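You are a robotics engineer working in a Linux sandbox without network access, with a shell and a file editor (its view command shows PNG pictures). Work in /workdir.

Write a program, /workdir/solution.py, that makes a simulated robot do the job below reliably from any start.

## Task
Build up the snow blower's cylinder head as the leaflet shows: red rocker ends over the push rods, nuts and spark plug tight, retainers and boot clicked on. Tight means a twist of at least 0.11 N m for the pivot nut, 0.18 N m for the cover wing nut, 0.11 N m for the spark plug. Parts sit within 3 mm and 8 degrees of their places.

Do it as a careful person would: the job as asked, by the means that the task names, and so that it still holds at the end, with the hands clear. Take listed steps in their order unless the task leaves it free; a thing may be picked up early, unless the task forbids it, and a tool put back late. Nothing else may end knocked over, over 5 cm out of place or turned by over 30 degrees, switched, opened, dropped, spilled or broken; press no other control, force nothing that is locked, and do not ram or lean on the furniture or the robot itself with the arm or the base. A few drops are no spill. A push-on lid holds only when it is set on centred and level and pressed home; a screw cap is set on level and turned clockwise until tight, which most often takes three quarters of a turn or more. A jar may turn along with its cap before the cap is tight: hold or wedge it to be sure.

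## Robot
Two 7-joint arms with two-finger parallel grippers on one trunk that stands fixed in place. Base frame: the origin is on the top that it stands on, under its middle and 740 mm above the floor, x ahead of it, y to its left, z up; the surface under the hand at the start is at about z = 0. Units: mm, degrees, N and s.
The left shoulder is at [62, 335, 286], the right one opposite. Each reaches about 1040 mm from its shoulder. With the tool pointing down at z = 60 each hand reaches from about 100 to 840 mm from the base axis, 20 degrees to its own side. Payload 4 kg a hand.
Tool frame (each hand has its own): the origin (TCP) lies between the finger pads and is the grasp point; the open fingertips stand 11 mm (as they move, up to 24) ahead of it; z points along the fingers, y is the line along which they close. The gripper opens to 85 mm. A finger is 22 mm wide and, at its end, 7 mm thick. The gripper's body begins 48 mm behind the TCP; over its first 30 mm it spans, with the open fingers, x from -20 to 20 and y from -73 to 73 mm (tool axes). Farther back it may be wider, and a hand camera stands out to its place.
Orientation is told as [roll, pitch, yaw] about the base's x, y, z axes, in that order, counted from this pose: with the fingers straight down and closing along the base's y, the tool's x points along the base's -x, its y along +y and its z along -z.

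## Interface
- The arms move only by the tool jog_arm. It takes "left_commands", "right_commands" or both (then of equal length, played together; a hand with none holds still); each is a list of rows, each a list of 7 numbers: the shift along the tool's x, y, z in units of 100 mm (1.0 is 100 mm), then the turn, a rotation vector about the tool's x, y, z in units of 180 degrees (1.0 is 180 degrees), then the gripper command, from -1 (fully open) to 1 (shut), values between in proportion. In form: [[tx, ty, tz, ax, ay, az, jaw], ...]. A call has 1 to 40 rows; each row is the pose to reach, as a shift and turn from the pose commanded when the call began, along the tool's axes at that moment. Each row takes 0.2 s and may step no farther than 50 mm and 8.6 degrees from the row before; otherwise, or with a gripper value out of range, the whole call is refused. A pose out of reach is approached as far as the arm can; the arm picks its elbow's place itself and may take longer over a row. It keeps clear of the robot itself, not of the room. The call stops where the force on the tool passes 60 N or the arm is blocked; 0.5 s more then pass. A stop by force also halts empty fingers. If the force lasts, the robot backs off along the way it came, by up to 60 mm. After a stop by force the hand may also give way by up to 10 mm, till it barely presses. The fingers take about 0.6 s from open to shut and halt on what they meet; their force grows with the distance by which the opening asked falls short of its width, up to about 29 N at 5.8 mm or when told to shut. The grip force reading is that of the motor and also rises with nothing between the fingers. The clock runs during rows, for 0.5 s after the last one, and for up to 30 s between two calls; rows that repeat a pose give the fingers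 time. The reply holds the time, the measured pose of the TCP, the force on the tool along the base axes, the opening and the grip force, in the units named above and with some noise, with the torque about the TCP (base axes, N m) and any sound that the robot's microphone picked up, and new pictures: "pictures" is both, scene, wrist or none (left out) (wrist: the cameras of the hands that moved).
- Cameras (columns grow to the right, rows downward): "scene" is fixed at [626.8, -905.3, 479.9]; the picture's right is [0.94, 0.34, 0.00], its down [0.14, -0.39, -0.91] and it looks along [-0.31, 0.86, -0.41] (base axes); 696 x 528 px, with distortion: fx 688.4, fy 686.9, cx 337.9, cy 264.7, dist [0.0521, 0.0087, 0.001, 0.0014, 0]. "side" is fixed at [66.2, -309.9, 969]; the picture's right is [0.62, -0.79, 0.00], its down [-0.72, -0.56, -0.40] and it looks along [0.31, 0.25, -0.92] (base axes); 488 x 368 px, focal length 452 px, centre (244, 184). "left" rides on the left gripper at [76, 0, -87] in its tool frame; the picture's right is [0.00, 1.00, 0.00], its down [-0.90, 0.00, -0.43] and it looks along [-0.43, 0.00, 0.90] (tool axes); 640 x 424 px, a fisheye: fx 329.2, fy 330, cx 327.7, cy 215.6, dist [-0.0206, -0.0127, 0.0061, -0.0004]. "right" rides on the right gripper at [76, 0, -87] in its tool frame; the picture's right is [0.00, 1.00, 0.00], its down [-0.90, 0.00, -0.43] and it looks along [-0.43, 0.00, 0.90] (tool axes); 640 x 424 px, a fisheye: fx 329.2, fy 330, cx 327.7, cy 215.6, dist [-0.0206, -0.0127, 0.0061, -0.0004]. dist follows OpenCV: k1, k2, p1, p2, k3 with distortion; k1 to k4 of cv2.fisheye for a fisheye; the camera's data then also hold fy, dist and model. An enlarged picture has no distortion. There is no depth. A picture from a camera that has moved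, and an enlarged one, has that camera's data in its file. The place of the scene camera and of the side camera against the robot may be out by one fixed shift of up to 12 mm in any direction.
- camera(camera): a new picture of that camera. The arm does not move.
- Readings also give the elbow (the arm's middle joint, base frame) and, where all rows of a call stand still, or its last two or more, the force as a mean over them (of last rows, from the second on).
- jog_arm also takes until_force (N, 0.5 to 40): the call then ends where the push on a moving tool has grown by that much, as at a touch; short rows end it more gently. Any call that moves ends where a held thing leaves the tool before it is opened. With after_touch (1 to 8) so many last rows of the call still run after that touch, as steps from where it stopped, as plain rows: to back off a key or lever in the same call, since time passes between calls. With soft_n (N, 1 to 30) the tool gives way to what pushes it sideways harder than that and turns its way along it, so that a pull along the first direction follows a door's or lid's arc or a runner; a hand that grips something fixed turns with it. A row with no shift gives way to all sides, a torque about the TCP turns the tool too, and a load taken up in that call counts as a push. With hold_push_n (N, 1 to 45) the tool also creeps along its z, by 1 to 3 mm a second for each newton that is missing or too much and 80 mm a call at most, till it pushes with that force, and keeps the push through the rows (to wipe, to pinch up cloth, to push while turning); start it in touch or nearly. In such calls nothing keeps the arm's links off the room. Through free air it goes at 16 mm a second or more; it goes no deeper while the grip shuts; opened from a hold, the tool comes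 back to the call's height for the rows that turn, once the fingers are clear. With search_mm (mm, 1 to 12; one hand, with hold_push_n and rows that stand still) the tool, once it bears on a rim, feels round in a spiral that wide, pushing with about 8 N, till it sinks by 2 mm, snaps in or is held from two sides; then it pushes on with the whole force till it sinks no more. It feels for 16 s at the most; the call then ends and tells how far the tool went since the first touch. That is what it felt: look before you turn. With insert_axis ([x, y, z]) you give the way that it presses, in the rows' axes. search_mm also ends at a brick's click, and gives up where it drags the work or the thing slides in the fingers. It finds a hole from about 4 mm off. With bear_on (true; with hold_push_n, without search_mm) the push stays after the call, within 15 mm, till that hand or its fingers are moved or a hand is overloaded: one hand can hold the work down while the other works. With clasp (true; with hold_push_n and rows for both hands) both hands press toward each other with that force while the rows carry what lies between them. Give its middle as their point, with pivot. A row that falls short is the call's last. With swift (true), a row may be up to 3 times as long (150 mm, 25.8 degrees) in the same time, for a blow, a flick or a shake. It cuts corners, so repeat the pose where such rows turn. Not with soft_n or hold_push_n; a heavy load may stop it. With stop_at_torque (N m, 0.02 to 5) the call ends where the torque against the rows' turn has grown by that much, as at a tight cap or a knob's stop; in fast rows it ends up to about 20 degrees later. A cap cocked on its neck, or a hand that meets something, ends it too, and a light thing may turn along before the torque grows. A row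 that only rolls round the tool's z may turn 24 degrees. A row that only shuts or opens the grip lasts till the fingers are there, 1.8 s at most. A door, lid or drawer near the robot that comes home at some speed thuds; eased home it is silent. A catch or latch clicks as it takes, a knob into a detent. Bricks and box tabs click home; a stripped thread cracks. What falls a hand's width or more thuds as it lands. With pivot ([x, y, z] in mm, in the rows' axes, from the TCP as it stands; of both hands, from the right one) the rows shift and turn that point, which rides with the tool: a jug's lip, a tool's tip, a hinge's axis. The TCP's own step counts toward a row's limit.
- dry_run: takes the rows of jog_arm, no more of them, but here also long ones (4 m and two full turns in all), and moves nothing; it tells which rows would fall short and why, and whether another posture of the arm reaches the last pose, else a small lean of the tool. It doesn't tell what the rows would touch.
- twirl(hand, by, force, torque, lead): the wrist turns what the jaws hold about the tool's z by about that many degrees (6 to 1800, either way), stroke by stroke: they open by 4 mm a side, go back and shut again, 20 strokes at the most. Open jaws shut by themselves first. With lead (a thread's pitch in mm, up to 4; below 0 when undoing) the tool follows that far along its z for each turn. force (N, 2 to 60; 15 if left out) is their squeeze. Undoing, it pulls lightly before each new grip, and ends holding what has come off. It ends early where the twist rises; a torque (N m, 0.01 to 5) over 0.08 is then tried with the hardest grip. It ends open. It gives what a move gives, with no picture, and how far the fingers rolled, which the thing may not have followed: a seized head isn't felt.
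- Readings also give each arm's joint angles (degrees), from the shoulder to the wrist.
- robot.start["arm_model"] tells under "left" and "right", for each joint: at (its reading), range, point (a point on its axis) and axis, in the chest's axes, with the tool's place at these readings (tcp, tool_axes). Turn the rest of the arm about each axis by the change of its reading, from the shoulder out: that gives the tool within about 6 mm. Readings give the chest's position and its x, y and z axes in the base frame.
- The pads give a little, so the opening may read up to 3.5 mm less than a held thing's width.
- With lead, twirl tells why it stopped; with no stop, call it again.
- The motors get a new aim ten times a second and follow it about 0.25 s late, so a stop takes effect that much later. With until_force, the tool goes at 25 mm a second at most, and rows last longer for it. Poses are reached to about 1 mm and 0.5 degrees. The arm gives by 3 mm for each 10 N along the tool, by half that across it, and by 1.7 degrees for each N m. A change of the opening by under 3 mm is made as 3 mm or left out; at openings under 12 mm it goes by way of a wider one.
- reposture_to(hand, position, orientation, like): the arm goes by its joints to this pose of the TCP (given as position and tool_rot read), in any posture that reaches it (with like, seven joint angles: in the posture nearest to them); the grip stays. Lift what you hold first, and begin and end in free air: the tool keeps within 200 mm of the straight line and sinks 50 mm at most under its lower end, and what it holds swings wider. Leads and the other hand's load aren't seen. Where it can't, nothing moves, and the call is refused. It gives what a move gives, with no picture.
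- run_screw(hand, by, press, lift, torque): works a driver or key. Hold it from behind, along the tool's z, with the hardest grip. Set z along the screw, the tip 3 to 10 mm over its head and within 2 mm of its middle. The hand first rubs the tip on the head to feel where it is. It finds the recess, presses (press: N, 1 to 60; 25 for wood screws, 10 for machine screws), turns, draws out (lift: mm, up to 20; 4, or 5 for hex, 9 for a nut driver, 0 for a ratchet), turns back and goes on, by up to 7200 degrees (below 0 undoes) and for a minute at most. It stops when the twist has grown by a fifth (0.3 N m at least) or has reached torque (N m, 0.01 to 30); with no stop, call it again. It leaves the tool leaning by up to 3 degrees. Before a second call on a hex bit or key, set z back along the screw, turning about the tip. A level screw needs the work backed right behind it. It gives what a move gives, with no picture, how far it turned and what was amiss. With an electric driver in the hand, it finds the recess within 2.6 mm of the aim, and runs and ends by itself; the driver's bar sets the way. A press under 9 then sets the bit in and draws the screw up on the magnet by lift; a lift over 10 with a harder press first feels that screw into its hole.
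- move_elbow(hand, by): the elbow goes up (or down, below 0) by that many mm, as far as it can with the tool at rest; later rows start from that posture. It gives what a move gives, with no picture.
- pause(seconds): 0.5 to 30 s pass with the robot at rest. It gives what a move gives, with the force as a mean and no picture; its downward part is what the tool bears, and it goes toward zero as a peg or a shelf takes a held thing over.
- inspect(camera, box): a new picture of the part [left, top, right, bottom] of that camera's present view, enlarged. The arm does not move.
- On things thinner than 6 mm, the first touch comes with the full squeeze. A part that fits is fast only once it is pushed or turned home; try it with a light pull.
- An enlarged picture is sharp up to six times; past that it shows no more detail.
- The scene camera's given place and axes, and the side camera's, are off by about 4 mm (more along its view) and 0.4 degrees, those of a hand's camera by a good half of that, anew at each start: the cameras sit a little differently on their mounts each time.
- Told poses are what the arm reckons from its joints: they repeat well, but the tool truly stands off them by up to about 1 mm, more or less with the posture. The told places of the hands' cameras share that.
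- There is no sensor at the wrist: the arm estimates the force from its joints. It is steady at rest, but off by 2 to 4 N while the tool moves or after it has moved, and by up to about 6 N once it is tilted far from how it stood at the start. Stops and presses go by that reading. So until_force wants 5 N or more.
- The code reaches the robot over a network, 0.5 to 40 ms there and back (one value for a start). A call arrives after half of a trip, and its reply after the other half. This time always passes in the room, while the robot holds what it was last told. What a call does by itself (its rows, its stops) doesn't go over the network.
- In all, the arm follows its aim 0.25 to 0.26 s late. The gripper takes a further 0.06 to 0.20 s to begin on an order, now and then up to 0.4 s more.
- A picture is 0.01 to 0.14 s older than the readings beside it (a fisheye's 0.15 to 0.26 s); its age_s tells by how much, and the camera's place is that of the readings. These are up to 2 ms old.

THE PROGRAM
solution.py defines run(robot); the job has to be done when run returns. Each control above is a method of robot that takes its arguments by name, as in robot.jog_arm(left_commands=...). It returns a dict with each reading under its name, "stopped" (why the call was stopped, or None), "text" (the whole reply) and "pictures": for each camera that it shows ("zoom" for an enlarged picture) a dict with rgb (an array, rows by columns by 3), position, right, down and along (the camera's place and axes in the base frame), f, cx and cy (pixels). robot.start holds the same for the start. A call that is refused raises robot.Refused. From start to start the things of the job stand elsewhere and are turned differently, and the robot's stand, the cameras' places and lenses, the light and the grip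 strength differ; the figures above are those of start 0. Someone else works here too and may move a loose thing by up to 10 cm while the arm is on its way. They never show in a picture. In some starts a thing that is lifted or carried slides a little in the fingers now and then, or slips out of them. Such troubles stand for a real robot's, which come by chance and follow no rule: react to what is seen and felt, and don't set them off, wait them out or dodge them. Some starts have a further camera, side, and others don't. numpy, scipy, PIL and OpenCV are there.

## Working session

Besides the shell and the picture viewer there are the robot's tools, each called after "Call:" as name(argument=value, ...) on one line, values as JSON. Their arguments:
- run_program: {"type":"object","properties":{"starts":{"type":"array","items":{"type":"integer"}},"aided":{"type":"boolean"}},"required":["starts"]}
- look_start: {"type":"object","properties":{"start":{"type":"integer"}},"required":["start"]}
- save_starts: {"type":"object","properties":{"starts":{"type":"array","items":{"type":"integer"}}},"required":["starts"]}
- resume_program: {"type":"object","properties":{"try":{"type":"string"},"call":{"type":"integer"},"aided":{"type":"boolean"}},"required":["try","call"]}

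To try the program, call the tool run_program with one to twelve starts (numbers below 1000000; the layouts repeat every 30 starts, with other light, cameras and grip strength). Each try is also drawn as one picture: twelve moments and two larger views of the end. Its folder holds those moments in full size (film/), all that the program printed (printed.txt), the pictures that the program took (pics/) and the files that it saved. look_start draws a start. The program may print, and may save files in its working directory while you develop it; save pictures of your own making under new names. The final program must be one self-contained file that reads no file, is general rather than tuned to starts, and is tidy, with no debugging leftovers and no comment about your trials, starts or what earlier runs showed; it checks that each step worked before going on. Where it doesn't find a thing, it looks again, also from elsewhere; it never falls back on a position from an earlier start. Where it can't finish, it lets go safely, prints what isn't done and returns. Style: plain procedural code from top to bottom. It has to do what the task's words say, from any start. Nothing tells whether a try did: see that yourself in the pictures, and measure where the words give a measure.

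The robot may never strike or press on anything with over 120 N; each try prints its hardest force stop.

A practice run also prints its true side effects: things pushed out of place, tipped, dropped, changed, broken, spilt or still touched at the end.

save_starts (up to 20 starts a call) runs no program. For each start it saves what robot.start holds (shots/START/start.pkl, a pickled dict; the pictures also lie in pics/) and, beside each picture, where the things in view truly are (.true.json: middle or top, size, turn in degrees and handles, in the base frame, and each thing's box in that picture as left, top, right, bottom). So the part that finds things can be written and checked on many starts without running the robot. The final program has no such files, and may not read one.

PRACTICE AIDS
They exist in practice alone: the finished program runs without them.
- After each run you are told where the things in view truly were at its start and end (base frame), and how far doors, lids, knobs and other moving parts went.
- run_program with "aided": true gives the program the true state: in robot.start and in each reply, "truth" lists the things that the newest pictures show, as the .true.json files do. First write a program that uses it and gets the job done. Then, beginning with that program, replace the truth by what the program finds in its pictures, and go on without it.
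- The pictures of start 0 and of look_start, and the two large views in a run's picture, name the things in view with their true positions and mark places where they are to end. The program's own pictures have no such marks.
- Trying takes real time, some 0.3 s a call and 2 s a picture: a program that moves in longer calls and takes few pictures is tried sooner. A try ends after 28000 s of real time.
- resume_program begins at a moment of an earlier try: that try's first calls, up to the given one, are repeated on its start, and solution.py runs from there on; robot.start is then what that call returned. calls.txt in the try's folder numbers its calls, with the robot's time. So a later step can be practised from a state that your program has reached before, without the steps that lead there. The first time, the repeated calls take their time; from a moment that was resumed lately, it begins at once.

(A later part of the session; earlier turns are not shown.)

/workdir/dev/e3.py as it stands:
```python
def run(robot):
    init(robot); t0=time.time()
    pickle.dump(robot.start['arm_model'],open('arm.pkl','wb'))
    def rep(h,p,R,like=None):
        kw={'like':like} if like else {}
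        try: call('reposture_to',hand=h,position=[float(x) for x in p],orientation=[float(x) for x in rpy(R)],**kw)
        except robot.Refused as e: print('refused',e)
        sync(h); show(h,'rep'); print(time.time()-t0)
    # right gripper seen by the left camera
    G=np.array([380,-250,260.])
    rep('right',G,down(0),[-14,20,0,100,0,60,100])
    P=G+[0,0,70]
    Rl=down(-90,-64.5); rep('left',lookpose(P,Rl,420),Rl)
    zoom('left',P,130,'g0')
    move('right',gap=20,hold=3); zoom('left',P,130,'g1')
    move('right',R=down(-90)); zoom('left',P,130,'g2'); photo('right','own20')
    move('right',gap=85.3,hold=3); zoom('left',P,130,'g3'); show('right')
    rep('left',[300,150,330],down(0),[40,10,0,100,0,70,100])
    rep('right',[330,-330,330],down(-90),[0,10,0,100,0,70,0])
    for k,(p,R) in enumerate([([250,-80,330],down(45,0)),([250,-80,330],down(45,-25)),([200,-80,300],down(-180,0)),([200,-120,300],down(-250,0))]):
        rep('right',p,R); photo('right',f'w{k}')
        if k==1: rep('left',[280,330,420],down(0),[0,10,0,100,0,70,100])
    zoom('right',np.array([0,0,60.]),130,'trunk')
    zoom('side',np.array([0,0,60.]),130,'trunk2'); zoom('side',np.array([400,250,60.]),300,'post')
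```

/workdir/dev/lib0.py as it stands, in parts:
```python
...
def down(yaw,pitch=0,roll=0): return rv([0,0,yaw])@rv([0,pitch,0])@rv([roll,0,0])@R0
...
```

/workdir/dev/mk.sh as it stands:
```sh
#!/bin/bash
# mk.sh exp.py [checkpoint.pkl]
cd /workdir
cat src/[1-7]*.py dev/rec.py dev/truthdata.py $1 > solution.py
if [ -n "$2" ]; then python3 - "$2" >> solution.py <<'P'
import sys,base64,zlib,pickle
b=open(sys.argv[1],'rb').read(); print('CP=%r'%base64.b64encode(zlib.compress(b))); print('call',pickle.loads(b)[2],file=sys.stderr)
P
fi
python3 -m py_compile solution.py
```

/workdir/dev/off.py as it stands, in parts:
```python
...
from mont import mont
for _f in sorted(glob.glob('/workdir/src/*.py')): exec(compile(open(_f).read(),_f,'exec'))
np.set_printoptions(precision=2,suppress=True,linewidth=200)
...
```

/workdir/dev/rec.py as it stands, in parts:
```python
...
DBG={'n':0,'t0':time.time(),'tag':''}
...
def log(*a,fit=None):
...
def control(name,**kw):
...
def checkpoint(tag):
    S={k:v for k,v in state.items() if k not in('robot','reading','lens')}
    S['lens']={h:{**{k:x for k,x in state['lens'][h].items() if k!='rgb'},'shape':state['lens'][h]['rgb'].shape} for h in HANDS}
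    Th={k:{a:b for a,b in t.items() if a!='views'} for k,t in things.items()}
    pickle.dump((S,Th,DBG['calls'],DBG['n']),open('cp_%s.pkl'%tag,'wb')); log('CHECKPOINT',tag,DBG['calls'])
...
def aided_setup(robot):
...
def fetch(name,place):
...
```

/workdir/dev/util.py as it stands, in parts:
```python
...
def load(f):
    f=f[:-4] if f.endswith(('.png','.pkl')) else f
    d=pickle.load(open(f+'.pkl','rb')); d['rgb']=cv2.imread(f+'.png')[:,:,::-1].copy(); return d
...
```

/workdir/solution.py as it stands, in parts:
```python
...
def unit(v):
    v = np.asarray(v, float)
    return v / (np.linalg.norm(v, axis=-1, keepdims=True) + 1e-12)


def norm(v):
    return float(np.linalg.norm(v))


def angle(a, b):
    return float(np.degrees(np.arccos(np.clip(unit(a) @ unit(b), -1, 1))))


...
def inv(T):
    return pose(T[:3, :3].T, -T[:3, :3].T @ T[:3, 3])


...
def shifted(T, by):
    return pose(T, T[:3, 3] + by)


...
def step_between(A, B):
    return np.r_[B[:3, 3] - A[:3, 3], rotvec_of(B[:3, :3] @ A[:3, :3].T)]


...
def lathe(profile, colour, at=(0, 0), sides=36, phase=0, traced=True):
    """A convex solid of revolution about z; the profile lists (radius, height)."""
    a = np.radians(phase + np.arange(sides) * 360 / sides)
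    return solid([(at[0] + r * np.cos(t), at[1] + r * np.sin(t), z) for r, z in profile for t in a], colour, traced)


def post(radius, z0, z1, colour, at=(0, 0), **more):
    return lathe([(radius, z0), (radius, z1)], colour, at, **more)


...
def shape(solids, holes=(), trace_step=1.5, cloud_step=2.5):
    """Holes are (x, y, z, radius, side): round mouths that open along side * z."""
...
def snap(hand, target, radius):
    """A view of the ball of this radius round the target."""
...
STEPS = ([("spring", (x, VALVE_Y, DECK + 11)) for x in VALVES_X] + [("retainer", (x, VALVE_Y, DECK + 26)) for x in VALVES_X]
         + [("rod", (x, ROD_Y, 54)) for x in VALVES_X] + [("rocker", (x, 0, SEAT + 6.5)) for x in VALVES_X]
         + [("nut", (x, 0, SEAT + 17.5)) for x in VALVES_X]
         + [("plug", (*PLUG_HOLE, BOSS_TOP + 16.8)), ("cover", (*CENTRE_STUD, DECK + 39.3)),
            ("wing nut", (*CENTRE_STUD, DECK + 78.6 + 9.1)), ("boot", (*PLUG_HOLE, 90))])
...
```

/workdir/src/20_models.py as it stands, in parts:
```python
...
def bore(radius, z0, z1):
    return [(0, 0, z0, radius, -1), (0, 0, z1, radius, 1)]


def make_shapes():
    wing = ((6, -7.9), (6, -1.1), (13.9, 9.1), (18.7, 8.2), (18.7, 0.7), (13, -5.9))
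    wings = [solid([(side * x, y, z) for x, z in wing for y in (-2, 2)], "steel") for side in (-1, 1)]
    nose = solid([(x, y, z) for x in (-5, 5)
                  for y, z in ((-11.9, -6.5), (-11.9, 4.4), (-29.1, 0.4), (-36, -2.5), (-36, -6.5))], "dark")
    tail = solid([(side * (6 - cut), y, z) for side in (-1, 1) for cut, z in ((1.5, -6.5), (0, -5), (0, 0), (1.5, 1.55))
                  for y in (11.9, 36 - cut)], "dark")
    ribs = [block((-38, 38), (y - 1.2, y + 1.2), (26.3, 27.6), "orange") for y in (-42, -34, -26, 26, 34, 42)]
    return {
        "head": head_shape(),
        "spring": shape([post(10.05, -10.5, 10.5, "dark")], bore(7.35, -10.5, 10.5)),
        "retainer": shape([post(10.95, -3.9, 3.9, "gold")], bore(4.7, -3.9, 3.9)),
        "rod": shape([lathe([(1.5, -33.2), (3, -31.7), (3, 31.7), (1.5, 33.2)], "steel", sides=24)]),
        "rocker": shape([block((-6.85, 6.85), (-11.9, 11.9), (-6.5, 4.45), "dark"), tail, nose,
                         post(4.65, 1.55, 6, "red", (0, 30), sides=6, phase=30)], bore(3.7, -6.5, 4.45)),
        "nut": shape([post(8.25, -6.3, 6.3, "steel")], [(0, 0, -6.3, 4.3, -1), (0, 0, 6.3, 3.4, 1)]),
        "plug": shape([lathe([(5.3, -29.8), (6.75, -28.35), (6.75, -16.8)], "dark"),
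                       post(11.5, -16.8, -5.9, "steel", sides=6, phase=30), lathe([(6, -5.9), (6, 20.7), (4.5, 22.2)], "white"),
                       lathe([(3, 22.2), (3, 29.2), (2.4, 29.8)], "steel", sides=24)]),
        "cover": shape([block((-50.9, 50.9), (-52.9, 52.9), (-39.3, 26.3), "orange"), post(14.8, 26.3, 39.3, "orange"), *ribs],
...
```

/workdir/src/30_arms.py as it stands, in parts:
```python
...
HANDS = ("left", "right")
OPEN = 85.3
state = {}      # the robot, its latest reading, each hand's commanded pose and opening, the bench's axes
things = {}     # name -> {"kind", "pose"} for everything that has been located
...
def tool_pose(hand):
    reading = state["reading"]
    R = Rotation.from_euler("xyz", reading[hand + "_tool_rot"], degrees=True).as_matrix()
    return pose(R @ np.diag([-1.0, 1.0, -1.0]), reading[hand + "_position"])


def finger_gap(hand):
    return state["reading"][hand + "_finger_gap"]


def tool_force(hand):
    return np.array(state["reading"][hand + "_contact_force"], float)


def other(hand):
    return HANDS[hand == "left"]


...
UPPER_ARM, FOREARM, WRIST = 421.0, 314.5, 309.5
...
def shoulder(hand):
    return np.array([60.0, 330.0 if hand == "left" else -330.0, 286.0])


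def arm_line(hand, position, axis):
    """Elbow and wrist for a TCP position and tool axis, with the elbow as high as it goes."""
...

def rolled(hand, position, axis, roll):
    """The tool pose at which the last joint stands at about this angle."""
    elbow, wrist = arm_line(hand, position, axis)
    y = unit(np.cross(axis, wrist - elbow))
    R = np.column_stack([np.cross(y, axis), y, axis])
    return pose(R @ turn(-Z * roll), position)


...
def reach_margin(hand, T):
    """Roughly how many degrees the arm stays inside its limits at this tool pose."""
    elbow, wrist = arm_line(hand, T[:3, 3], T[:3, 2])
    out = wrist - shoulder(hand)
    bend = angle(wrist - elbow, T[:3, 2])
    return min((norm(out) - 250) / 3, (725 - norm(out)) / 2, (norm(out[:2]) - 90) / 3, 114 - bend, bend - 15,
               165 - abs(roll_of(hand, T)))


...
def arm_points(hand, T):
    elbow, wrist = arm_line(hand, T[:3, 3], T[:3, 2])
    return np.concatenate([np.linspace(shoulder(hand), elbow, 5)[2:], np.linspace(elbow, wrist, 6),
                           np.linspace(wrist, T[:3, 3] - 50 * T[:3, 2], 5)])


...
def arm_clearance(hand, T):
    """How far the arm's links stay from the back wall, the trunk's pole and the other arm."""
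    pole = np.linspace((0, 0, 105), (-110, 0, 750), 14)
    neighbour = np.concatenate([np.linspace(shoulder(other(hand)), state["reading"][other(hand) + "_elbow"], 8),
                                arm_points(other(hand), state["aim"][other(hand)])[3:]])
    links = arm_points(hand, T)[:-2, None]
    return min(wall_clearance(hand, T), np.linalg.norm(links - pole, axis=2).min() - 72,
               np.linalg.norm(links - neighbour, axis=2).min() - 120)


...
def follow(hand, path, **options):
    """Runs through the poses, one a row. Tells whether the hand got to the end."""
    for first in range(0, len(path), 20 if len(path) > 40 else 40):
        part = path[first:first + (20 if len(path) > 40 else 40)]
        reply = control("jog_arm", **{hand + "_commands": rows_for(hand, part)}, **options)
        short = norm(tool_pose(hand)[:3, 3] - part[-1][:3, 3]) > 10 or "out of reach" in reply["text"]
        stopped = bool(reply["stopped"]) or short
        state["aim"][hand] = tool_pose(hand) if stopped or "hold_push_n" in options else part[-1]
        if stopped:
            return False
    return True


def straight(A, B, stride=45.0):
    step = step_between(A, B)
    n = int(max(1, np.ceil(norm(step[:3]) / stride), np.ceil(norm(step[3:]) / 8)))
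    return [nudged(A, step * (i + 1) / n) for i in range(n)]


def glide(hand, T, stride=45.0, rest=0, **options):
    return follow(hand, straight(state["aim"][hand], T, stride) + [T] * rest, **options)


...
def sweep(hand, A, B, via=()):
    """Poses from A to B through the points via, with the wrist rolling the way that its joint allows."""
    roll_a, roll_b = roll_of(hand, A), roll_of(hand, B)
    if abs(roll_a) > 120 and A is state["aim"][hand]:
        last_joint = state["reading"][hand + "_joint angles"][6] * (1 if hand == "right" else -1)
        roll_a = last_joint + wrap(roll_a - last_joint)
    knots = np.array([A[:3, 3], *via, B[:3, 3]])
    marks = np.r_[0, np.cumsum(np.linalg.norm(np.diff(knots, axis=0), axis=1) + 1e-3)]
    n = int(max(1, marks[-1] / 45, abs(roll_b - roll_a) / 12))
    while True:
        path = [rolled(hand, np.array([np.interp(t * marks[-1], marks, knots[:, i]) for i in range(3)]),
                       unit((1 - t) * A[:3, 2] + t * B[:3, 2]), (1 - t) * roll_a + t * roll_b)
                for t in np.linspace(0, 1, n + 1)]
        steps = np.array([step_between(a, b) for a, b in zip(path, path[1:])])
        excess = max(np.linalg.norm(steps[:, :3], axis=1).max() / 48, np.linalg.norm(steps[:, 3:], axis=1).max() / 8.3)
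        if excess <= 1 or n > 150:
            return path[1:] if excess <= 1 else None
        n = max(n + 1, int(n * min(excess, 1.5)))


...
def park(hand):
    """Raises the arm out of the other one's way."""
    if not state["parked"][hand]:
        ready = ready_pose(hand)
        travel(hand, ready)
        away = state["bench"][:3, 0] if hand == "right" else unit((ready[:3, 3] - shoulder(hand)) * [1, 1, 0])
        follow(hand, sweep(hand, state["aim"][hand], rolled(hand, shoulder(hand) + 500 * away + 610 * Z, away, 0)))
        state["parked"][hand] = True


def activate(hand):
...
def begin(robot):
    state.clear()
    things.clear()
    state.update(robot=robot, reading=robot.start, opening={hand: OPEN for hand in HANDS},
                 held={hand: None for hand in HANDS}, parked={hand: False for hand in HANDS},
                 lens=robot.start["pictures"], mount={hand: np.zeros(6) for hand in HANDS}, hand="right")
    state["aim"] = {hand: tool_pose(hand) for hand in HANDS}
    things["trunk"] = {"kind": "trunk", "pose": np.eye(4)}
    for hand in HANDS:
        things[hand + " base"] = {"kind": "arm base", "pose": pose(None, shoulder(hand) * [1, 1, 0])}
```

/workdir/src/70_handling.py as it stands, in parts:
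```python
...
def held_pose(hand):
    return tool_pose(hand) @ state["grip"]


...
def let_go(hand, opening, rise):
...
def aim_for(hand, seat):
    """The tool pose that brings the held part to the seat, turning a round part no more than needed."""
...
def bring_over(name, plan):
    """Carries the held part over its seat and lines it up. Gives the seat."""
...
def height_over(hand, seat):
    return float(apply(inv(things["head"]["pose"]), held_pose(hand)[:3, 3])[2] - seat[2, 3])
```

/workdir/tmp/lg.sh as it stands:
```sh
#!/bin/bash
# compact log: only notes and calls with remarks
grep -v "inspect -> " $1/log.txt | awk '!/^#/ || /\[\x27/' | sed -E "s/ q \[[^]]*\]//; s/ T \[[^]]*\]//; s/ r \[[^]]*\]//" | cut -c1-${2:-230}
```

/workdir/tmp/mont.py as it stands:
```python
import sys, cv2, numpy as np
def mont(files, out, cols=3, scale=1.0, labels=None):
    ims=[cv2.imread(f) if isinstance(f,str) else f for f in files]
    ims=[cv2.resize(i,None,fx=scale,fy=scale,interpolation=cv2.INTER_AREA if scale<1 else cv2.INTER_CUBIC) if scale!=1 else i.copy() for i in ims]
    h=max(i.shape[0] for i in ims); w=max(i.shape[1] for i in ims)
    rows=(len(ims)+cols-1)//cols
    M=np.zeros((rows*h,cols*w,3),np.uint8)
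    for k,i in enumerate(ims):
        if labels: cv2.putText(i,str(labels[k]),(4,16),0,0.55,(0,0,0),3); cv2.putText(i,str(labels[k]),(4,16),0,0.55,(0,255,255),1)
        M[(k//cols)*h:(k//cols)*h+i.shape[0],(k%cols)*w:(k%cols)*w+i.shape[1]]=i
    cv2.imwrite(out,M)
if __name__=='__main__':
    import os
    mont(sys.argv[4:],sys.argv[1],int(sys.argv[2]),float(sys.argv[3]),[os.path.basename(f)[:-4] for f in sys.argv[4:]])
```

```bash
cd /workdir; cat runs/011_start16/log.txt | sed -E "s/ q \[[^]]*\]//; s/ T \[[^]]*\]//" | cut -c1-420; cd runs/011_start16; python3 ../../tmp/mont.py ../../tmp/m.png 3 0.8 o*.jpg
```

```text
err [-2.39  1.22 -0.63  0.21  0.08 -0.19]
#189 inspect -> v056 
in hand 0.62 [-0.1   0.04  0.31 -0.06 -0.03 -0.02]
#190 inspect -> v057 
head 0.56 [-0.21  0.11  0.07  0.01  0.04 -0.06]
err [-2.26  1.2  -0.99  0.2   0.11 -0.19]
#191 jog_arm left {'left_commands': 2} t 293.6 p [304.2, -230.7, 127.2] r [-0.5, -0.5, 117.5] F [-1.1, -1.1, 0.3] g 5.9 30.5 
err [-0.06 -0.1  -0.19  0.2   0.11 -0.19]
#192 jog_arm left {'left_commands': 2} t 294.5 p [304.1, -230.6, 127.3] r [-0.2, -0.1, 118.0] F [-0.7, -1.2, -0.2] g 5.9 30.9 
err [-0.16  0.   -0.09 -0.29  0.19  0.31]
#193 jog_arm left {'left_commands': 2} t 295.4 p [304.2, -230.7, 127.4] r [-0.7, -0.2, 117.7] F [-0.3, -2.0, 0.4] g 5.9 30.7 
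err [-0.06 -0.1   0.01  0.03 -0.21  0.01]
#194 inspect -> v058 
in hand 0.61 [-0.14  0.02  0.19 -0.04  0.19 -0.  ]
#195 inspect -> v059 
head 0.57 [ 0.05 -0.15 -0.15  0.02  0.02  0.01]
#196 jog_arm left {'left_commands': 2} t 296.6 p [307.4, -231.0, 127.5] r [-0.7, -0.2, 117.7] F [-0.3, -2.0, 0.3] g 5.9 31.6 
#197 jog_arm left {'left_commands': 5, 'until_force': 6} t 298.1 p [307.4, -230.6, 123.2] r [-0.7, -0.2, 117.7] F [-0.9, -1.9, 0.7] g 5.9 31.5 ['stopped in row 5 (left hand): TOUCH']
H 30.796194996343104 [ 2.93  0.43 -4.22 -0.18 -0.28  0.01]
#198 jog_arm left {'left_commands': 3, 'hold_push_n': 8, 'search_mm': 4} t 306.8 p [303.2, -231.8, 90.7] r [-1.9, 0.2, 117.9] F [-1.0, -1.0, 2.2] g 5.9 31.6 ['the left tool went since the first touch: [-4.2, -1.1, -32.6]', 'stopped in row 3 (left hand): it sank and bears again, or is held from two sides; the commanded pose is now the measured one']
H -1.6651298357453825 [ -1.27  -0.77 -36.72   0.03  -1.53   0.2 ]
#199 inspect -> v060 
in hand 0.27 [-0.48  0.01 -0.28 -0.03 -0.7   0.02]
#200 jog_arm left {'left_commands': 15, 'until_force': 6} t 308.1 p [303.4, -232.0, 90.7] r [-1.9, 0.2, 117.9] F [-0.7, -0.8, 1.3] g 5.9 31.9 ['stopped in row 3 (left hand): TOUCH']
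H -1.3841166619212188 [ -1.07  -0.97 -36.72   0.03  -1.53   0.2 ]
#201 inspect -> v061 
in hand 0.29 [-0.32 -0.05 -0.29  0.04 -1.24  0.02]
#202 jog_arm left {'left_commands': 1} t 309.1 p [303.3, -232.0, 90.5] r [-1.9, 0.2, 117.9] F [-0.7, -1.5, 0.7] g 18.2 0.0 
#203 jog_arm left {'left_commands': 4} t 310.4 p [302.9, -232.3, 136.3] r [-1.9, 0.3, 117.9] F [-1.6, -1.4, 0.3] g 18.2 0.0 
```

View /workdir/tmp/m.png

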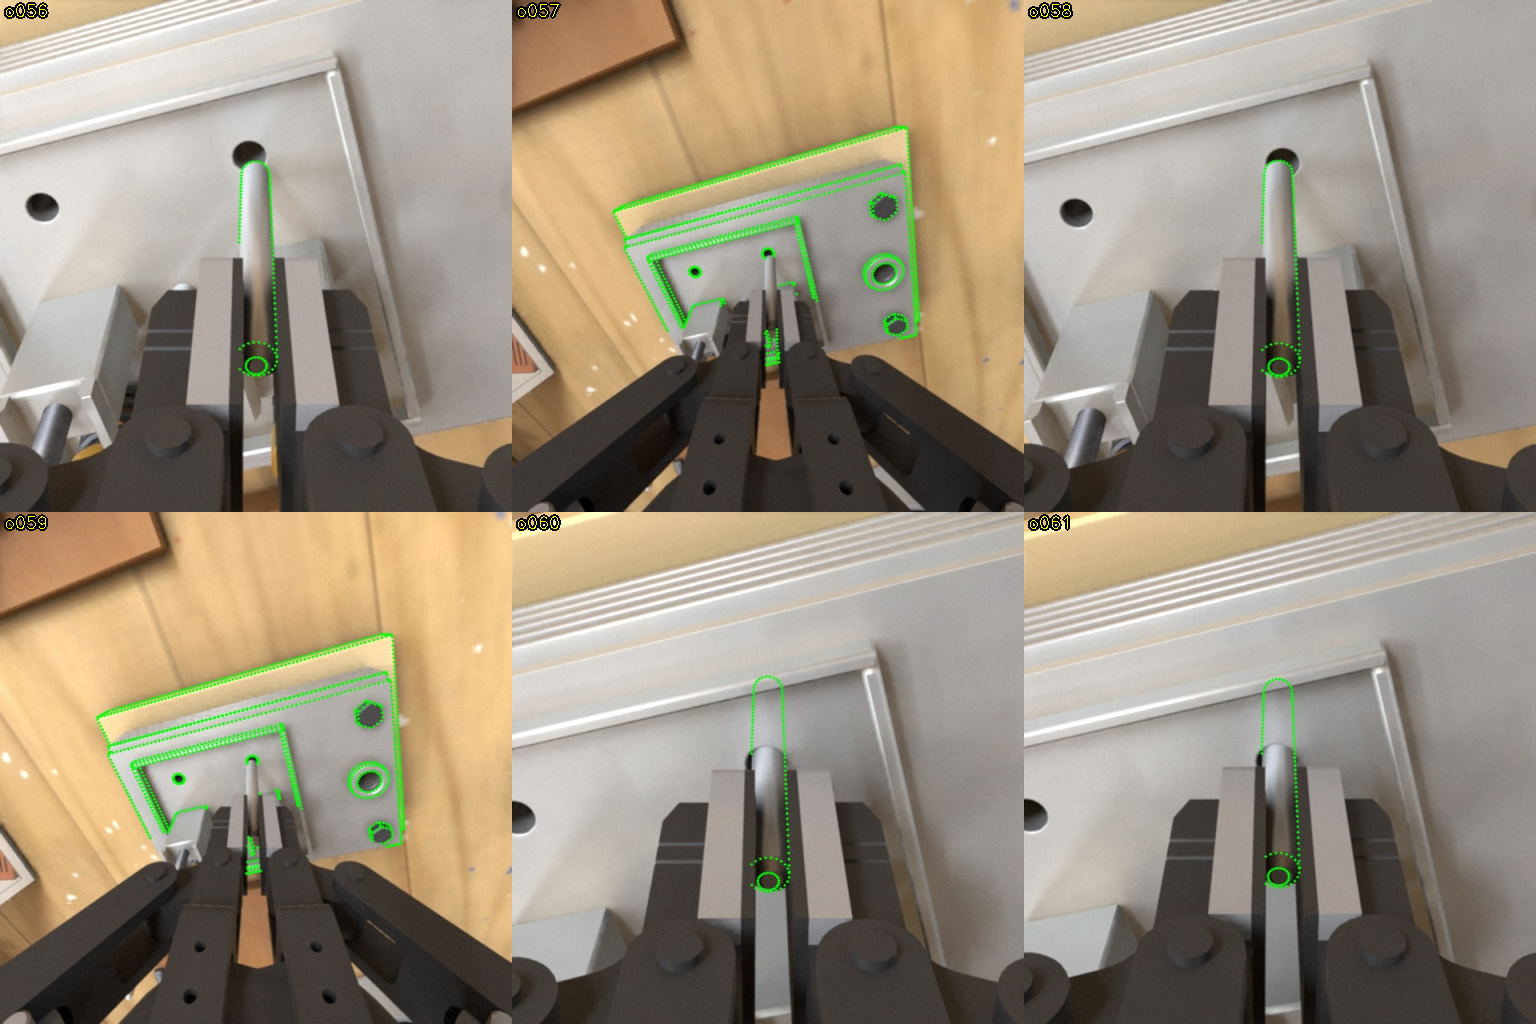

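```bash
cd /workdir && python3 - <<'E'
import pickle,glob
a=pickle.load(open('shots/0/start.pkl','rb'))['arm_model']
print([j['range'] for j in a['right']['joints']] if 'joints' in a['right'] else a['right'])
s=open('src/30_arms.py').read()
s=s.replace('''def rolled(hand, position, axis, roll):
    """The tool pose at which the last joint stands at about this angle."""
    elbow, wrist = arm_line(hand, position, axis)
    y = unit(np.cross(axis, wrist - elbow))
''','''def forearm(hand, position, axis):
    """The forearm's direction, taken to lean outward a little even where it hangs straight down."""
    elbow, wrist = arm_line(hand, position, axis)
    along, outward = unit(wrist - elbow), unit((wrist - shoulder(hand)) * [1, 1, 0])
    return unit(along + outward * max(0, 0.5 - along @ outward))


def rolled(hand, position, axis, roll):
    """The tool pose at which the last joint stands at about this angle."""
    y = unit(np.cross(axis, forearm(hand, position, axis)))
''')
s=s.replace('''    elbow, wrist = arm_line(hand, T[:3, 3], T[:3, 2])
    out = wrist - shoulder(hand)
    bend = angle(wrist - elbow, T[:3, 2])
    return min((norm(out) - 250) / 3,''','''    out = T[:3, 3] - WRIST * T[:3, 2] - shoulder(hand)
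    bend = angle(forearm(hand, T[:3, 3], T[:3, 2]), T[:3, 2])
    return min((norm(out) - 240) / 3,''')
s=s.replace('''    neighbour = np.concatenate([np.linspace(shoulder(other(hand)), state["reading"][other(hand) + "_elbow"], 8),
                                arm_points(other(hand), state["aim"][other(hand)])[3:]])
''','')
s=s.replace('''np.linalg.norm(links - neighbour, axis=2).min() - 120)
''','''np.linalg.norm(links - state["idle"][other(hand)], axis=2).min() - 120)


def note_idle(hand):
    """Notes where this arm stands while the other one works."""
    state["idle"][hand] = np.concatenate([np.linspace(shoulder(hand), state["reading"][hand + "_elbow"], 8),
                                          arm_points(hand, tool_pose(hand))[3:]])
''')
s=s.replace('''        state["parked"][hand] = True
''','''        state["parked"][hand] = True
        note_idle(hand)
''')
s=s.replace('''    state["aim"] = {hand: tool_pose(hand) for hand in HANDS}
''','')
s=s.replace('''for hand in HANDS}, hand="right")''','''for hand in HANDS}, hand="right", idle={})''')
s=s.replace('''    for hand in HANDS:
        things[hand + " base"]''','''    for hand in HANDS:
        note_idle(hand)
        things[hand + " base"]''')
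s=s.replace('''        stopped = bool(reply["stopped"]) or short
        state["aim"][hand] = tool_pose(hand) if stopped or "hold_push_n" in options else part[-1]
        if stopped:
''','''        if reply["stopped"] or short:
''')
s=s.replace('''    if abs(roll_a) > 120 and A is state["aim"][hand]:''','''    if abs(roll_a) > 120:''')
s=s.replace("each hand's commanded pose and opening","each hand's commanded opening")
open('src/30_arms.py','w').write(s)
import re
for f in glob.glob('src/*.py')+['dev/rec.py']:
    s=open(f).read()
    s=re.sub(r'''state\[["']aim["']\]\[([^\]]+)\]''',r'tool_pose(\1)',s)
    open(f,'w').write(s)
s=open('src/20_models.py').read()
s=s.replace('''shape([post(10.95, -3.9, 3.9, "gold")], bore(4.7, -3.9, 3.9))''','''shape([drum(10.95, 3.9, 0.55, "gold")], bore(4.85, -3.9, 3.9))''')
s=s.replace('''def make_shapes():''','''def drum(radius, half, chamfer, colour):
    return lathe([(radius - chamfer, -half), (radius, chamfer - half), (radius, half - chamfer), (radius - chamfer, half)], colour)


def make_shapes():''')
open('src/20_models.py','w').write(s)
s=open('src/30_arms.py').read()
s=s.replace('''def straight(A, B, stride=45.0):
    step = step_between(A, B)
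    n = int(max(1, np.ceil(norm(step[:3]) / stride), np.ceil(norm(step[3:]) / 8)))''','''def straight(A, B, stride=45.0):
    step = step_between(A, B)
    n = int(max(1, np.ceil(norm(step[:3]) / stride), np.ceil(norm(step[3:]) / 7.5)))''')
s=s.replace('''.max() / 48, np.linalg.norm(steps[:, 3:], axis=1).max() / 8.3)''','''.max() / 45, np.linalg.norm(steps[:, 3:], axis=1).max() / 7.8)''')
s=s.replace('''n = int(max(1, marks[-1] / 45,''','''n = int(max(1, marks[-1] / 43,''')
s=s.replace('''    for first in range(0, len(path), 20 if len(path) > 40 else 40):
        part = path[first:first + (20 if len(path) > 40 else 40)]
''','''    size = 20 if len(path) > 40 else 40
    for first in range(0, len(path), size):
        part = path[first:first + size]
        part = straight(tool_pose(hand), part[0], 48)[:-1] + part
''')
s=s.replace("size = 20 if len(path) > 40 else 40","size = 25 if len(path) > 36 else 36")
s=s.replace('''np.ceil(norm(step[3:]) / 7.5)))''','''np.ceil(norm(step[3:]) / 8.2)))''')
open('src/30_arms.py','w').write(s)

s=open('src/70_handling.py').read()
s+='''

def lower_in(hand, seat, depth=2):
    """Lowers the held part to its seat, feeling for the way in if it lands on a rim."""
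    glide(hand, shifted(aim_for(hand, seat), -Z * depth), 2.5, 1, until_force=7)
    log("landed", height_over(hand, seat))
'''
open('src/70_handling.py','w').write(s)
E
cat > dev/x3.py <<'E'
def tw(h,seat,**kw):
    r=control('twirl',hand=h,**kw); log('H',height_over(h,seat),finger_gap(h)); snap(h,held_pose(h)[:3,3],45)
def run(robot):
    aided_setup(robot); checkpoint('cal')
    A=things['head']['pose'][1,3]>-240
    cnt={}
    for kind,place in (STEPS[6:10] if A else STEPS[10:]):
      try:
        cnt[kind]=cnt.get(kind,0)+1; name='%s %d'%(kind,cnt[kind]); DBG['tag']=name
        plan=fetch(name,place); h=plan['hand']
        seat=bring_over(name,plan); checkpoint('over_'+name.replace(' ',''))
        lower_in(h,seat,2 if kind in('rocker','cover') else 14)
        snap(h,held_pose(h)[:3,3],45); checkpoint('landed_'+name.replace(' ',''))
        if kind in('nut','plug','wing nut'):
            if name!='nut 2':
                tw(h,seat,by=360,lead=1.25,force=15,torque=0.25)
                tw(h,seat,by=1800,lead=1.25,force=15,torque=0.25)
        if kind=='boot':
            for i in range(8):
                glide(h,shifted(tool_pose(h),-Z*2),1,2); log('PUSH',height_over(h,seat),tool_force(h))
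                if tool_force(h)[2]>22: break
            glide(h,shifted(tool_pose(h),Z*tool_force(h)[2]*.3),1,2)
        let_go(h,plan['place']['opening'],60)
        things[name]['seat']=inv(things['head']['pose'])@things[name]['pose']
        snap(h,things[name]['pose'][:3,3],45)
        checkpoint('done_'+name.replace(' ',''))
      except Trouble as e:
        log('TROUBLE',e); print(e); h=state['hand']; state['held'][h]=None; glide(h,shifted(tool_pose(h),Z*60))
    print('real',round(time.time()-DBG['t0']),'cpu',round(time.process_time()))
E
dev/mk.sh dev/x3.py; grep -n '"aim"' solution.py
```

```text
{'at': [-43.96, 33.04, -82.24, 87.81, 32.85, 87.56, 141.69], 'range': [[-175.0, 175.0], [-126.0, 126.0], [-175.0, 175.0], [2.0, 145.0], [-175.0, 175.0], [-117.0, 117.0], [-175.0, 175.0]], 'point': [[60.0, -330.0, -128.3], [56.3, -333.9, 0.0], [134.4, -418.1, 176.4], [213.8, -493.4, 356.2], [373.9, -359.9, 351.0], [456.8, -294.2, 346.6], [457.1, -294.2, 179.2]], 'axis': [[0.0, 0.0, 1.0], [0.6942, 0.7198, 0.0], [-0.3924, 0.3785, -0.8383], [-0.5042, 0.6738, 0.5402], [-0.7837, -0.6197, 0.0415], [-0.6203, 0.7843, -0.0021], [-0.0022, 0.0009, 1.0]], 'slides': [False, False, False, False, False, False, False], 'tcp': [457.4, -294.3, 37.1], 'tool_axes': [[-1.0, -0.0005, -0.0022], [-0.0005, 1.0, -0.0009], [0.0022, -0.0009, -1.0]]}
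```

Call:
run_program(starts=[16,18], aided=true)

```text
start 16: the program ran to its end; ended at 247 s after 115 calls; force stops 0; side effects: none; picture: runs/012_start16/film.png
truly, at the start (base frame, mm): cylinder head middle [284.0, -211.0, 72.0], turned -137.0 degrees; valve spring middle [135.0, -70.0, 11.0], turned -115.0 degrees; push rod middle [187.0, 110.0, 45.0], turned -45.0 degrees; rocker arm middle [244.0, 85.0, 19.0], turned 46.0 degrees; valve spring middle [177.0, -52.0, 23.0], turned -45.0 degrees; push rod middle [301.0, -4.0, 45.0], turned -45.0 degrees; rocker arm middle [239.0, 10.0, 19.0], turned -45.0 degrees; valve cover middle [559.0, -342.0, 52.0], turned 138.0 degrees; spring retainer middle [101.0, 23.0, 16.0], turned -45.0 degrees; pivot nut middle [181.0, 146.0, 7.0], turned 36.0 degrees; spring retainer middle [233.0, -89.0, 16.0], turned -177.0 degrees; pivot nut middle [328.0, -17.0, 7.0], turned -82.0 degrees; cover wing nut middle [480.0, -303.0, 21.0], turned -151.0 degrees; spark plug middle [503.0, -258.0, 22.0], turned -90.0 degrees; plug boot middle [477.0, -420.0, 10.0], turned 179.0 degrees; parts board middle [541.0, -329.0, 12.0], turned -45.0 degrees
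truly, at the end (base frame, mm): cylinder head middle [284.0, -211.0, 72.0], turned -137.0 degrees; valve spring middle [135.0, -70.0, 11.0], turned -115.0 degrees; push rod middle [186.0, 110.0, 45.0], turned -45.0 degrees; rocker arm middle [285.0, -211.0, 93.0], turned -137.0 degrees; valve spring middle [176.0, -52.0, 23.0], turned -45.0 degrees; push rod middle [300.0, -3.0, 45.0], turned -45.0 degrees; rocker arm middle [321.0, -179.0, 93.0], turned -137.0 degrees; valve cover middle [559.0, -342.0, 52.0], turned 138.0 degrees; spring retainer middle [100.0, 23.0, 16.0], turned -45.0 degrees; pivot nut middle [284.0, -211.0, 110.0], turned -105.0 degrees; spring retainer middle [233.0, -88.0, 16.0], turned -176.0 degrees; pivot nut middle [320.0, -178.0, 110.0], turned -165.0 degrees; cover wing nut middle [480.0, -303.0, 21.0], turned -151.0 degrees; spark plug middle [503.0, -258.0, 22.0], turned -90.0 degrees; plug boot middle [477.0, -420.0, 10.0], turned 179.0 degrees; parts board middle [201.0, 11.0, 16.0], turned -45.0 degrees
real 323 cpu 12

start 18: the program ran to its end; ended at 187 s after 91 calls; force stops 0; side effects: head boot is still touched; picture: runs/012_start18/film.png
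truly, at the start (base frame, mm): cylinder head middle [396.0, -263.0, 72.0], turned 137.0 degrees; valve spring middle [99.0, -174.0, 11.0], turned 139.0 degrees; push rod middle [187.0, -32.0, 45.0], turned -45.0 degrees; rocker arm middle [201.0, -93.0, 19.0], turned -45.0 degrees; valve spring middle [156.0, -192.0, 23.0], turned 169.0 degrees; push rod middle [301.0, -145.0, 45.0], turned -45.0 degrees; rocker arm middle [231.0, -124.0, 19.0], turned -73.0 degrees; valve cover middle [584.0, -515.0, 52.0], turned -49.0 degrees; spring retainer middle [101.0, -118.0, 16.0], turned -45.0 degrees; pivot nut middle [141.0, -108.0, 19.0], turned 30.0 degrees; spring retainer middle [214.0, -231.0, 16.0], turned -45.0 degrees; pivot nut middle [242.0, -212.0, 19.0], turned 140.0 degrees; cover wing nut middle [513.0, -561.0, 21.0], turned -52.0 degrees; spark plug middle [465.0, -423.0, 22.0], turned -106.0 degrees; plug boot middle [428.0, -515.0, 10.0], turned -155.0 degrees; parts board middle [553.0, -479.0, 12.0], turned -49.0 degrees
truly, at the end (base frame, mm): cylinder head middle [396.0, -263.0, 72.0], turned 137.0 degrees; valve spring middle [99.0, -174.0, 11.0], turned 139.0 degrees; push rod middle [187.0, -32.0, 45.0], turned -45.0 degrees; rocker arm middle [201.0, -93.0, 19.0], turned -45.0 degrees; valve spring middle [156.0, -192.0, 23.0], turned 169.0 degrees; push rod middle [301.0, -145.0, 45.0], turned -45.0 degrees; rocker arm middle [231.0, -124.0, 19.0], turned -73.0 degrees; valve cover middle [414.0, -280.0, 92.0], turned -43.0 degrees; spring retainer middle [101.0, -118.0, 16.0], turned -45.0 degrees; pivot nut middle [141.0, -108.0, 19.0], turned 30.0 degrees; spring retainer middle [214.0, -231.0, 16.0], turned -45.0 degrees; pivot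 nut middle [242.0, -212.0, 19.0], turned 140.0 degrees; cover wing nut middle [414.0, -279.0, 146.0], turned -89.0 degrees; spark plug middle [470.0, -427.0, 21.0], turned -127.0 degrees; plug boot middle [427.0, -515.0, 70.0], turned -155.0 degrees; parts board middle [553.0, -479.0, 12.0], turned -49.0 degrees
the right hand was stopped on its way
the boot 1 was missed
real 225 cpu 12
```

```bash
cd /workdir && tmp/lg.sh runs/012_start16 520 | grep -v CHECKP; echo; echo =====; tmp/lg.sh runs/012_start18 520| grep -v CHECKP
```

```text
left [-1.99  1.64 -1.93  0.46 -0.26  0.13] [ 285.39 -210.56   -0.01]
right [ 0.42 -0.6   0.43  0.12  0.03  0.01] [ 284.57 -211.06    0.  ]
examine rocker 1 0.76 (array([245.26,  85.11,  18.72]), array([-0.,  0.,  1.]))
PLAN rocker 1 left 1 [ 0.  -1.   0.   0.  -1.  -0.   0.  27.   0.  -0.  -1.  20.5] 2.9732589721679688 4.0 0.3
standoff 0.64 [-0.07  0.13 -0.22 -0.1   0.04 -0.13]
gap 11.9 12
in hand 0.66 [-0.2   0.09  0.01  0.38  0.08 -0.16]
head 0.69 [ 1.13  0.34  0.17  0.1  -0.04 -0.07]
landed -0.4815932570066508
examine rocker 2 0.9 (array([239.08,   9.9 ,  18.95]), array([-0., -0.,  1.]))
PLAN rocker 2 right 1 [ -0.   1.   0.   0.   1.   0.   0. -27.   0.   0.  -1.  19.] 1.721750259399414 2.8999996185302734 0.3
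standoff 0.66 [-0.39  0.05  0.13  0.04  0.14  0.01]
gap 9.9 10
in hand 0.64 [ 0.13  0.11  0.15 -0.07  0.09 -0.25]
head 0.62 [-1.11 -0.27  0.36 -0.17  0.01  0.11]
landed -0.5189107017013157
examine nut 1 0.76 (array([181.68, 145.73,   6.98]), array([-0.,  0.,  1.]))
PLAN nut 1 right 1 [-0.5   0.87  0.    0.    0.87  0.5   0.    0.    0.    0.   -1.   19.44] 1.4486818313598633 4.0 0.9
standoff 0.67 [-0.5  -0.45 -0.08  0.05  0.17  0.03]
gap 16.8 16.6
in hand 0.69 [-0.35 -0.17  0.47  0.17 -0.36 -0.2 ]
head 0.63 [-0.39  0.13 -0.12  0.09 -0.05  0.  ]
#88 jog_arm right {'right_commands': 9, 'until_force': 7} t 187.4 p [284.1, -210.8, 130.0] F [0.2, -0.1, -0.8] g 16.8 32.8 ['stopped in row 6 (right hand): TOUCH']
landed -3.9844587959164386
#90 twirl right {'by': 360, 'lead': 1.25, 'force': 15, 'torque': 0.25} t 200.8 p [281.9, -210.2, 129.2] F [-3.1, 1.6, -0.3] g 25.7 0.0 ['fingers rolled: 61.0', 'strokes: 3', 'stopped: the twist at the wrist rose to the torque asked for']
H -4.781229828430298 25.7
#92 twirl right {'by': 1800, 'lead': 1.25, 'force': 15, 'torque': 0.25} t 212.0 p [280.2, -210.4, 129.8] F [-3.9, 0.5, 0.6] g 25.7 0.1 ['fingers rolled: 2.0', 'strokes: 2', 'stopped: the twist at the wrist rose to the torque asked for']
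H -4.177848307771754 25.7
examine nut 2 0.85 (array([328.05, -16.85,   7.24]), array([-0.,  0.,  1.]))
PLAN nut 2 right 1 [-0.5   0.87  0.    4.    0.87  0.5   0.   -6.93  0.    0.   -1.   19.44] 2.248476449002581 4.0 0.9
standoff 0.54 [-0.28 -0.12 -0.03  0.07  0.04  0.02]
gap 17.2 16.6
in hand 0.67 [-0.59 -0.14  0.36  0.18 -0.81 -0.09]
head 0.58 [ 0.69  0.06  0.17  0.    0.03 -0.01]
#111 jog_arm right {'right_commands': 9, 'until_force': 7} t 244.3 p [313.5, -183.9, 130.6] F [-0.1, 0.8, -0.3] g 17.2 32.7 ['stopped in row 5 (right hand): TOUCH']
landed -3.8029601959561745

=====
left [-1.75 -2.02  1.77 -0.05  0.07  0.  ] [ 396.66 -263.23    0.1 ]
right [ 1.86  0.74 -2.15  0.08  0.13  0.03] [ 396.54 -262.57    0.07]
examine plug 1 0.76 (array([ 465.9, -422.5,   22.8]), array([-0.3 , -0.96,  0.01]))
PLAN plug 1 right 2 [-0.61  0.   -0.79 19.49  0.    1.    0.   -0.06  0.79  0.   -0.61 18.41] 3.304882049560547 4.0 1.1
standoff 0.6 [-0.39 -0.01 -0.09  0.52 -0.04  0.34]
gap 12.0 12
#35 jog_arm right {'right_commands': 30} t 71.8 p [460.4, -439.6, 216.9] F [-0.1, -0.1, -0.2] g 0.0 22.5 ['stopped in row 4 (right hand): the held thing left the tool; the commanded pose is now the measured one']
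TROUBLE the right hand was stopped on its way
examine cover 1 0.8 (array([ 583.98, -514.8 ,   51.21]), array([0., 0., 1.]))
PLAN cover 1 right 1 [-0.87 -0.5   0.    0.   -0.5   0.87  0.    0.   -0.    0.   -1.   52.28] 4.0 4.0 1.6
standoff 0.6 [-0.91 -0.23  0.11 -0.06 -0.04 -0.05]
gap 30.0 29.6
in hand 0.59 [ 0.41 -0.02 -0.06 -0.21  0.04 -0.13]
head 0.65 [ 0.07 -0.11  0.78  0.02  0.01  0.13]
#51 jog_arm right {'right_commands': 11, 'until_force': 7} t 101.8 p [412.9, -280.0, 156.3] F [0.1, -0.2, -0.7] g 30.0 27.9 ['stopped in row 7 (right hand): TOUCH']
landed 11.435200350891378
examine wing nut 1 0.85 (array([ 513.34, -560.83,   22.13]), array([-0.,  0.,  1.]))
PLAN wing nut 1 right 1 [-0.    1.    0.    0.    1.    0.    0.    0.    0.    0.   -1.   22.51] 4.0 4.0 0.3
standoff 0.73 [-0.57 -0.04  0.04 -0.04  0.01 -0.03]
gap 37.2 37.4
in hand 0.78 [ 0.18 -0.51  0.24  0.03  0.63 -0.41]
head 0.69 [ 0.11  0.09 -0.35 -0.04 -0.01 -0.03]
#70 jog_arm right {'right_commands': 10, 'until_force': 7} t 126.2 p [415.4, -278.8, 175.5] F [0.6, -1.3, 1.3] g 37.2 27.4 ['stopped in row 5 (right hand): TOUCH']
landed 3.705034998682379
#72 twirl right {'by': 360, 'lead': 1.25, 'force': 15, 'torque': 0.25} t 150.5 p [412.8, -279.0, 174.9] F [0.9, -0.8, 0.9] g 55.2 0.0 ['fingers rolled: 360.0', 'strokes: 3']
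H 3.1021700629838165 55.2
#74 twirl right {'by': 1800, 'lead': 1.25, 'force': 15, 'torque': 0.25} t 153.5 p [412.1, -278.1, 178.5] F [0.9, 0.1, 1.1] g 0.0 21.5 ['fingers rolled: 0.0', 'strokes: 0', 'stopped: the jaws are shut, and hold nothing']
H 6.7036604785286045 0.0
examine boot 1 0.94 (array([ 428.37, -515.26,    9.2 ]), array([-0.42,  0.91, -0.  ]))
PLAN boot 1 right 2 [ 0.61 -0.03 -0.79 20.2  -0.02 -1.    0.02 -0.61 -0.79  0.   -0.61  9.43] 3.255373001098633 4.0 1.0
standoff 0.8 [-0.45  1.    0.32  0.08  0.04  0.1 ]
gap 13.7 20
TROUBLE the boot 1 was missed
```

```bash
cd /workdir && sed -n '/PLAN plug/,/TROUBLE/p;/PLAN boot/,$p' runs/012_start18/log.txt | sed -E "s/ T \[[^]]*\]//" | cut -c1-220; grep -A1 -E "^(landed|H )" runs/012_start1[68]/log.txt | grep inspect; cd runs/012_start18; ls o*jpg | tr '\n' ' '
```

```text
PLAN plug 1 right 2 [-0.61  0.   -0.79 19.49  0.    1.    0.   -0.06  0.79  0.   -0.61 18.41] 3.304882049560547 4.0 1.1
#28 move_elbow right {'by': 28.37517902931961} t 60.1 p [433.0, -478.2, 115.8] r [0.3, 28.1, -119.8] F [-0.3, -0.2, 0.4] g 85.2 0.1 q [-55, 33, -18, 112, -26, 44, 120] 
#29 jog_arm right {'right_commands': 24} t 65.5 p [460.2, -440.7, 88.0] r [0.4, -36.6, 72.8] F [0.6, 0.2, 0.9] g 23.7 0.0 q [-27, 42, 18, 106, -51, 65, -28] 
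#30 inspect -> v011 plug 1
standoff 0.6 [-0.39 -0.01 -0.09  0.52 -0.04  0.34]
#31 jog_arm right {'right_commands': 3} t 66.7 p [459.3, -438.9, 53.5] r [0.0, -36.8, 72.6] F [1.0, -0.6, 1.5] g 23.7 0.2 q [-28, 46, 18, 107, -54, 62, -23] 
#32 jog_arm right {'right_commands': 3, 'until_force': 9} t 67.9 p [461.1, -440.3, 43.1] r [-0.1, -36.7, 72.6] F [0.0, 0.1, 1.5] g 23.7 0.1 q [-28, 48, 18, 107, -55, 61, -22] 
#33 jog_arm right {'right_commands': 1} t 68.8 p [461.1, -440.5, 43.5] r [-0.2, -36.7, 73.0] F [-0.3, 0.6, 1.4] g 12.0 27.9 q [-28, 48, 18, 107, -55, 61, -22] 
gap 12.0 12
#34 jog_arm right {'right_commands': 5} t 70.3 p [460.4, -439.3, 86.9] r [-0.2, -36.7, 73.0] F [0.0, 0.1, 0.0] g 12.0 28.0 q [-27, 42, 19, 106, -52, 65, -27] 
#35 jog_arm right {'right_commands': 30} t 71.8 p [460.4, -439.6, 216.9] r [-0.2, -36.5, 72.9] F [-0.1, -0.1, -0.2] g 0.0 22.5 q [-24, 29, 22, 100, -43, 78, -42] ['stopped in row 4 (right hand): the held thing left the t
TROUBLE the right hand was stopped on its way
PLAN boot 1 right 2 [ 0.61 -0.03 -0.79 20.2  -0.02 -1.    0.02 -0.61 -0.79  0.   -0.61  9.43] 3.255373001098633 4.0 1.0
#85 jog_arm right {'right_commands': 25} t 179.2 p [417.4, -522.8, 184.5] r [3.2, 25.7, 136.7] F [0.4, -1.5, 1.0] g 26.4 0.0 q [1, 11, 22, 129, 25, 21, -46] 
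#86 jog_arm right {'right_commands': 13} t 182.5 p [424.6, -507.0, 75.1] r [-0.1, 37.5, 115.1] F [-0.9, -0.6, 2.4] g 26.4 0.0 q [41, 51, 63, 138, 52, -14, -116] 
#87 inspect -> v030 boot 1
standoff 0.8 [-0.45  1.    0.32  0.08  0.04  0.1 ]
#88 jog_arm right {'right_commands': 3} t 183.7 p [424.1, -505.7, 41.3] r [-0.1, 37.5, 115.1] F [-0.2, -0.8, 1.9] g 26.4 0.1 q [40, 59, 62, 139, 46, -21, -116] 
#89 jog_arm right {'right_commands': 3, 'until_force': 9} t 184.8 p [422.8, -505.8, 29.6] r [-0.1, 37.5, 115.1] F [-0.7, -0.8, 2.2] g 26.4 0.1 q [40, 62, 62, 139, 44, -23, -115] 
#90 jog_arm right {'right_commands': 1} t 185.8 p [423.2, -505.8, 29.7] r [-0.1, 37.5, 115.1] F [-0.7, -0.5, 1.9] g 13.7 27.2 q [40, 62, 62, 139, 44, -23, -115] 
gap 13.7 20
TROUBLE the boot 1 was missed
#91 jog_arm right {'right_commands': 2} t 186.7 p [423.3, -506.3, 89.9] r [0.0, 37.4, 115.1] F [-0.2, 0.0, 0.9] g 13.7 27.4 q [41, 46, 63, 138, 54, -10, -116] 
runs/012_start16/log.txt-#42 inspect -> v014 rocker 1
runs/012_start16/log.txt-#64 inspect -> v021 rocker 2
runs/012_start16/log.txt-#89 inspect -> v028 nut 1
runs/012_start16/log.txt-#91 inspect -> v029 nut 1
runs/012_start16/log.txt-#93 inspect -> v030 nut 1
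runs/012_start16/log.txt-#112 inspect -> v037 nut 2
runs/012_start18/log.txt-#52 inspect -> v017 cover 1
runs/012_start18/log.txt-#71 inspect -> v024 wing nut 1
runs/012_start18/log.txt-#73 inspect -> v025 wing nut 1
runs/012_start18/log.txt-#75 inspect -> v026 wing nut 1
o009.jpg o010.jpg o011.jpg o012.jpg o013.jpg o014.jpg o015.jpg o016.jpg o019.jpg o020.jpg o021.jpg o022.jpg o023.jpg o028.jpg o029.jpg o030.jpg 
```

```bash
cd /workdir/runs && python3 ../tmp/mont.py ../tmp/m.png 4 0.6 012_start16/o026.jpg 012_start16/v028.png 012_start16/v029.png 012_start16/v031.png 012_start18/o011.jpg 012_start18/o015.jpg 012_start18/v017.png 012_start18/v018.png 012_start18/o022.jpg 012_start18/v024.png 012_start18/v025.png 012_start18/o030.jpg
```

```text
(no output)
```

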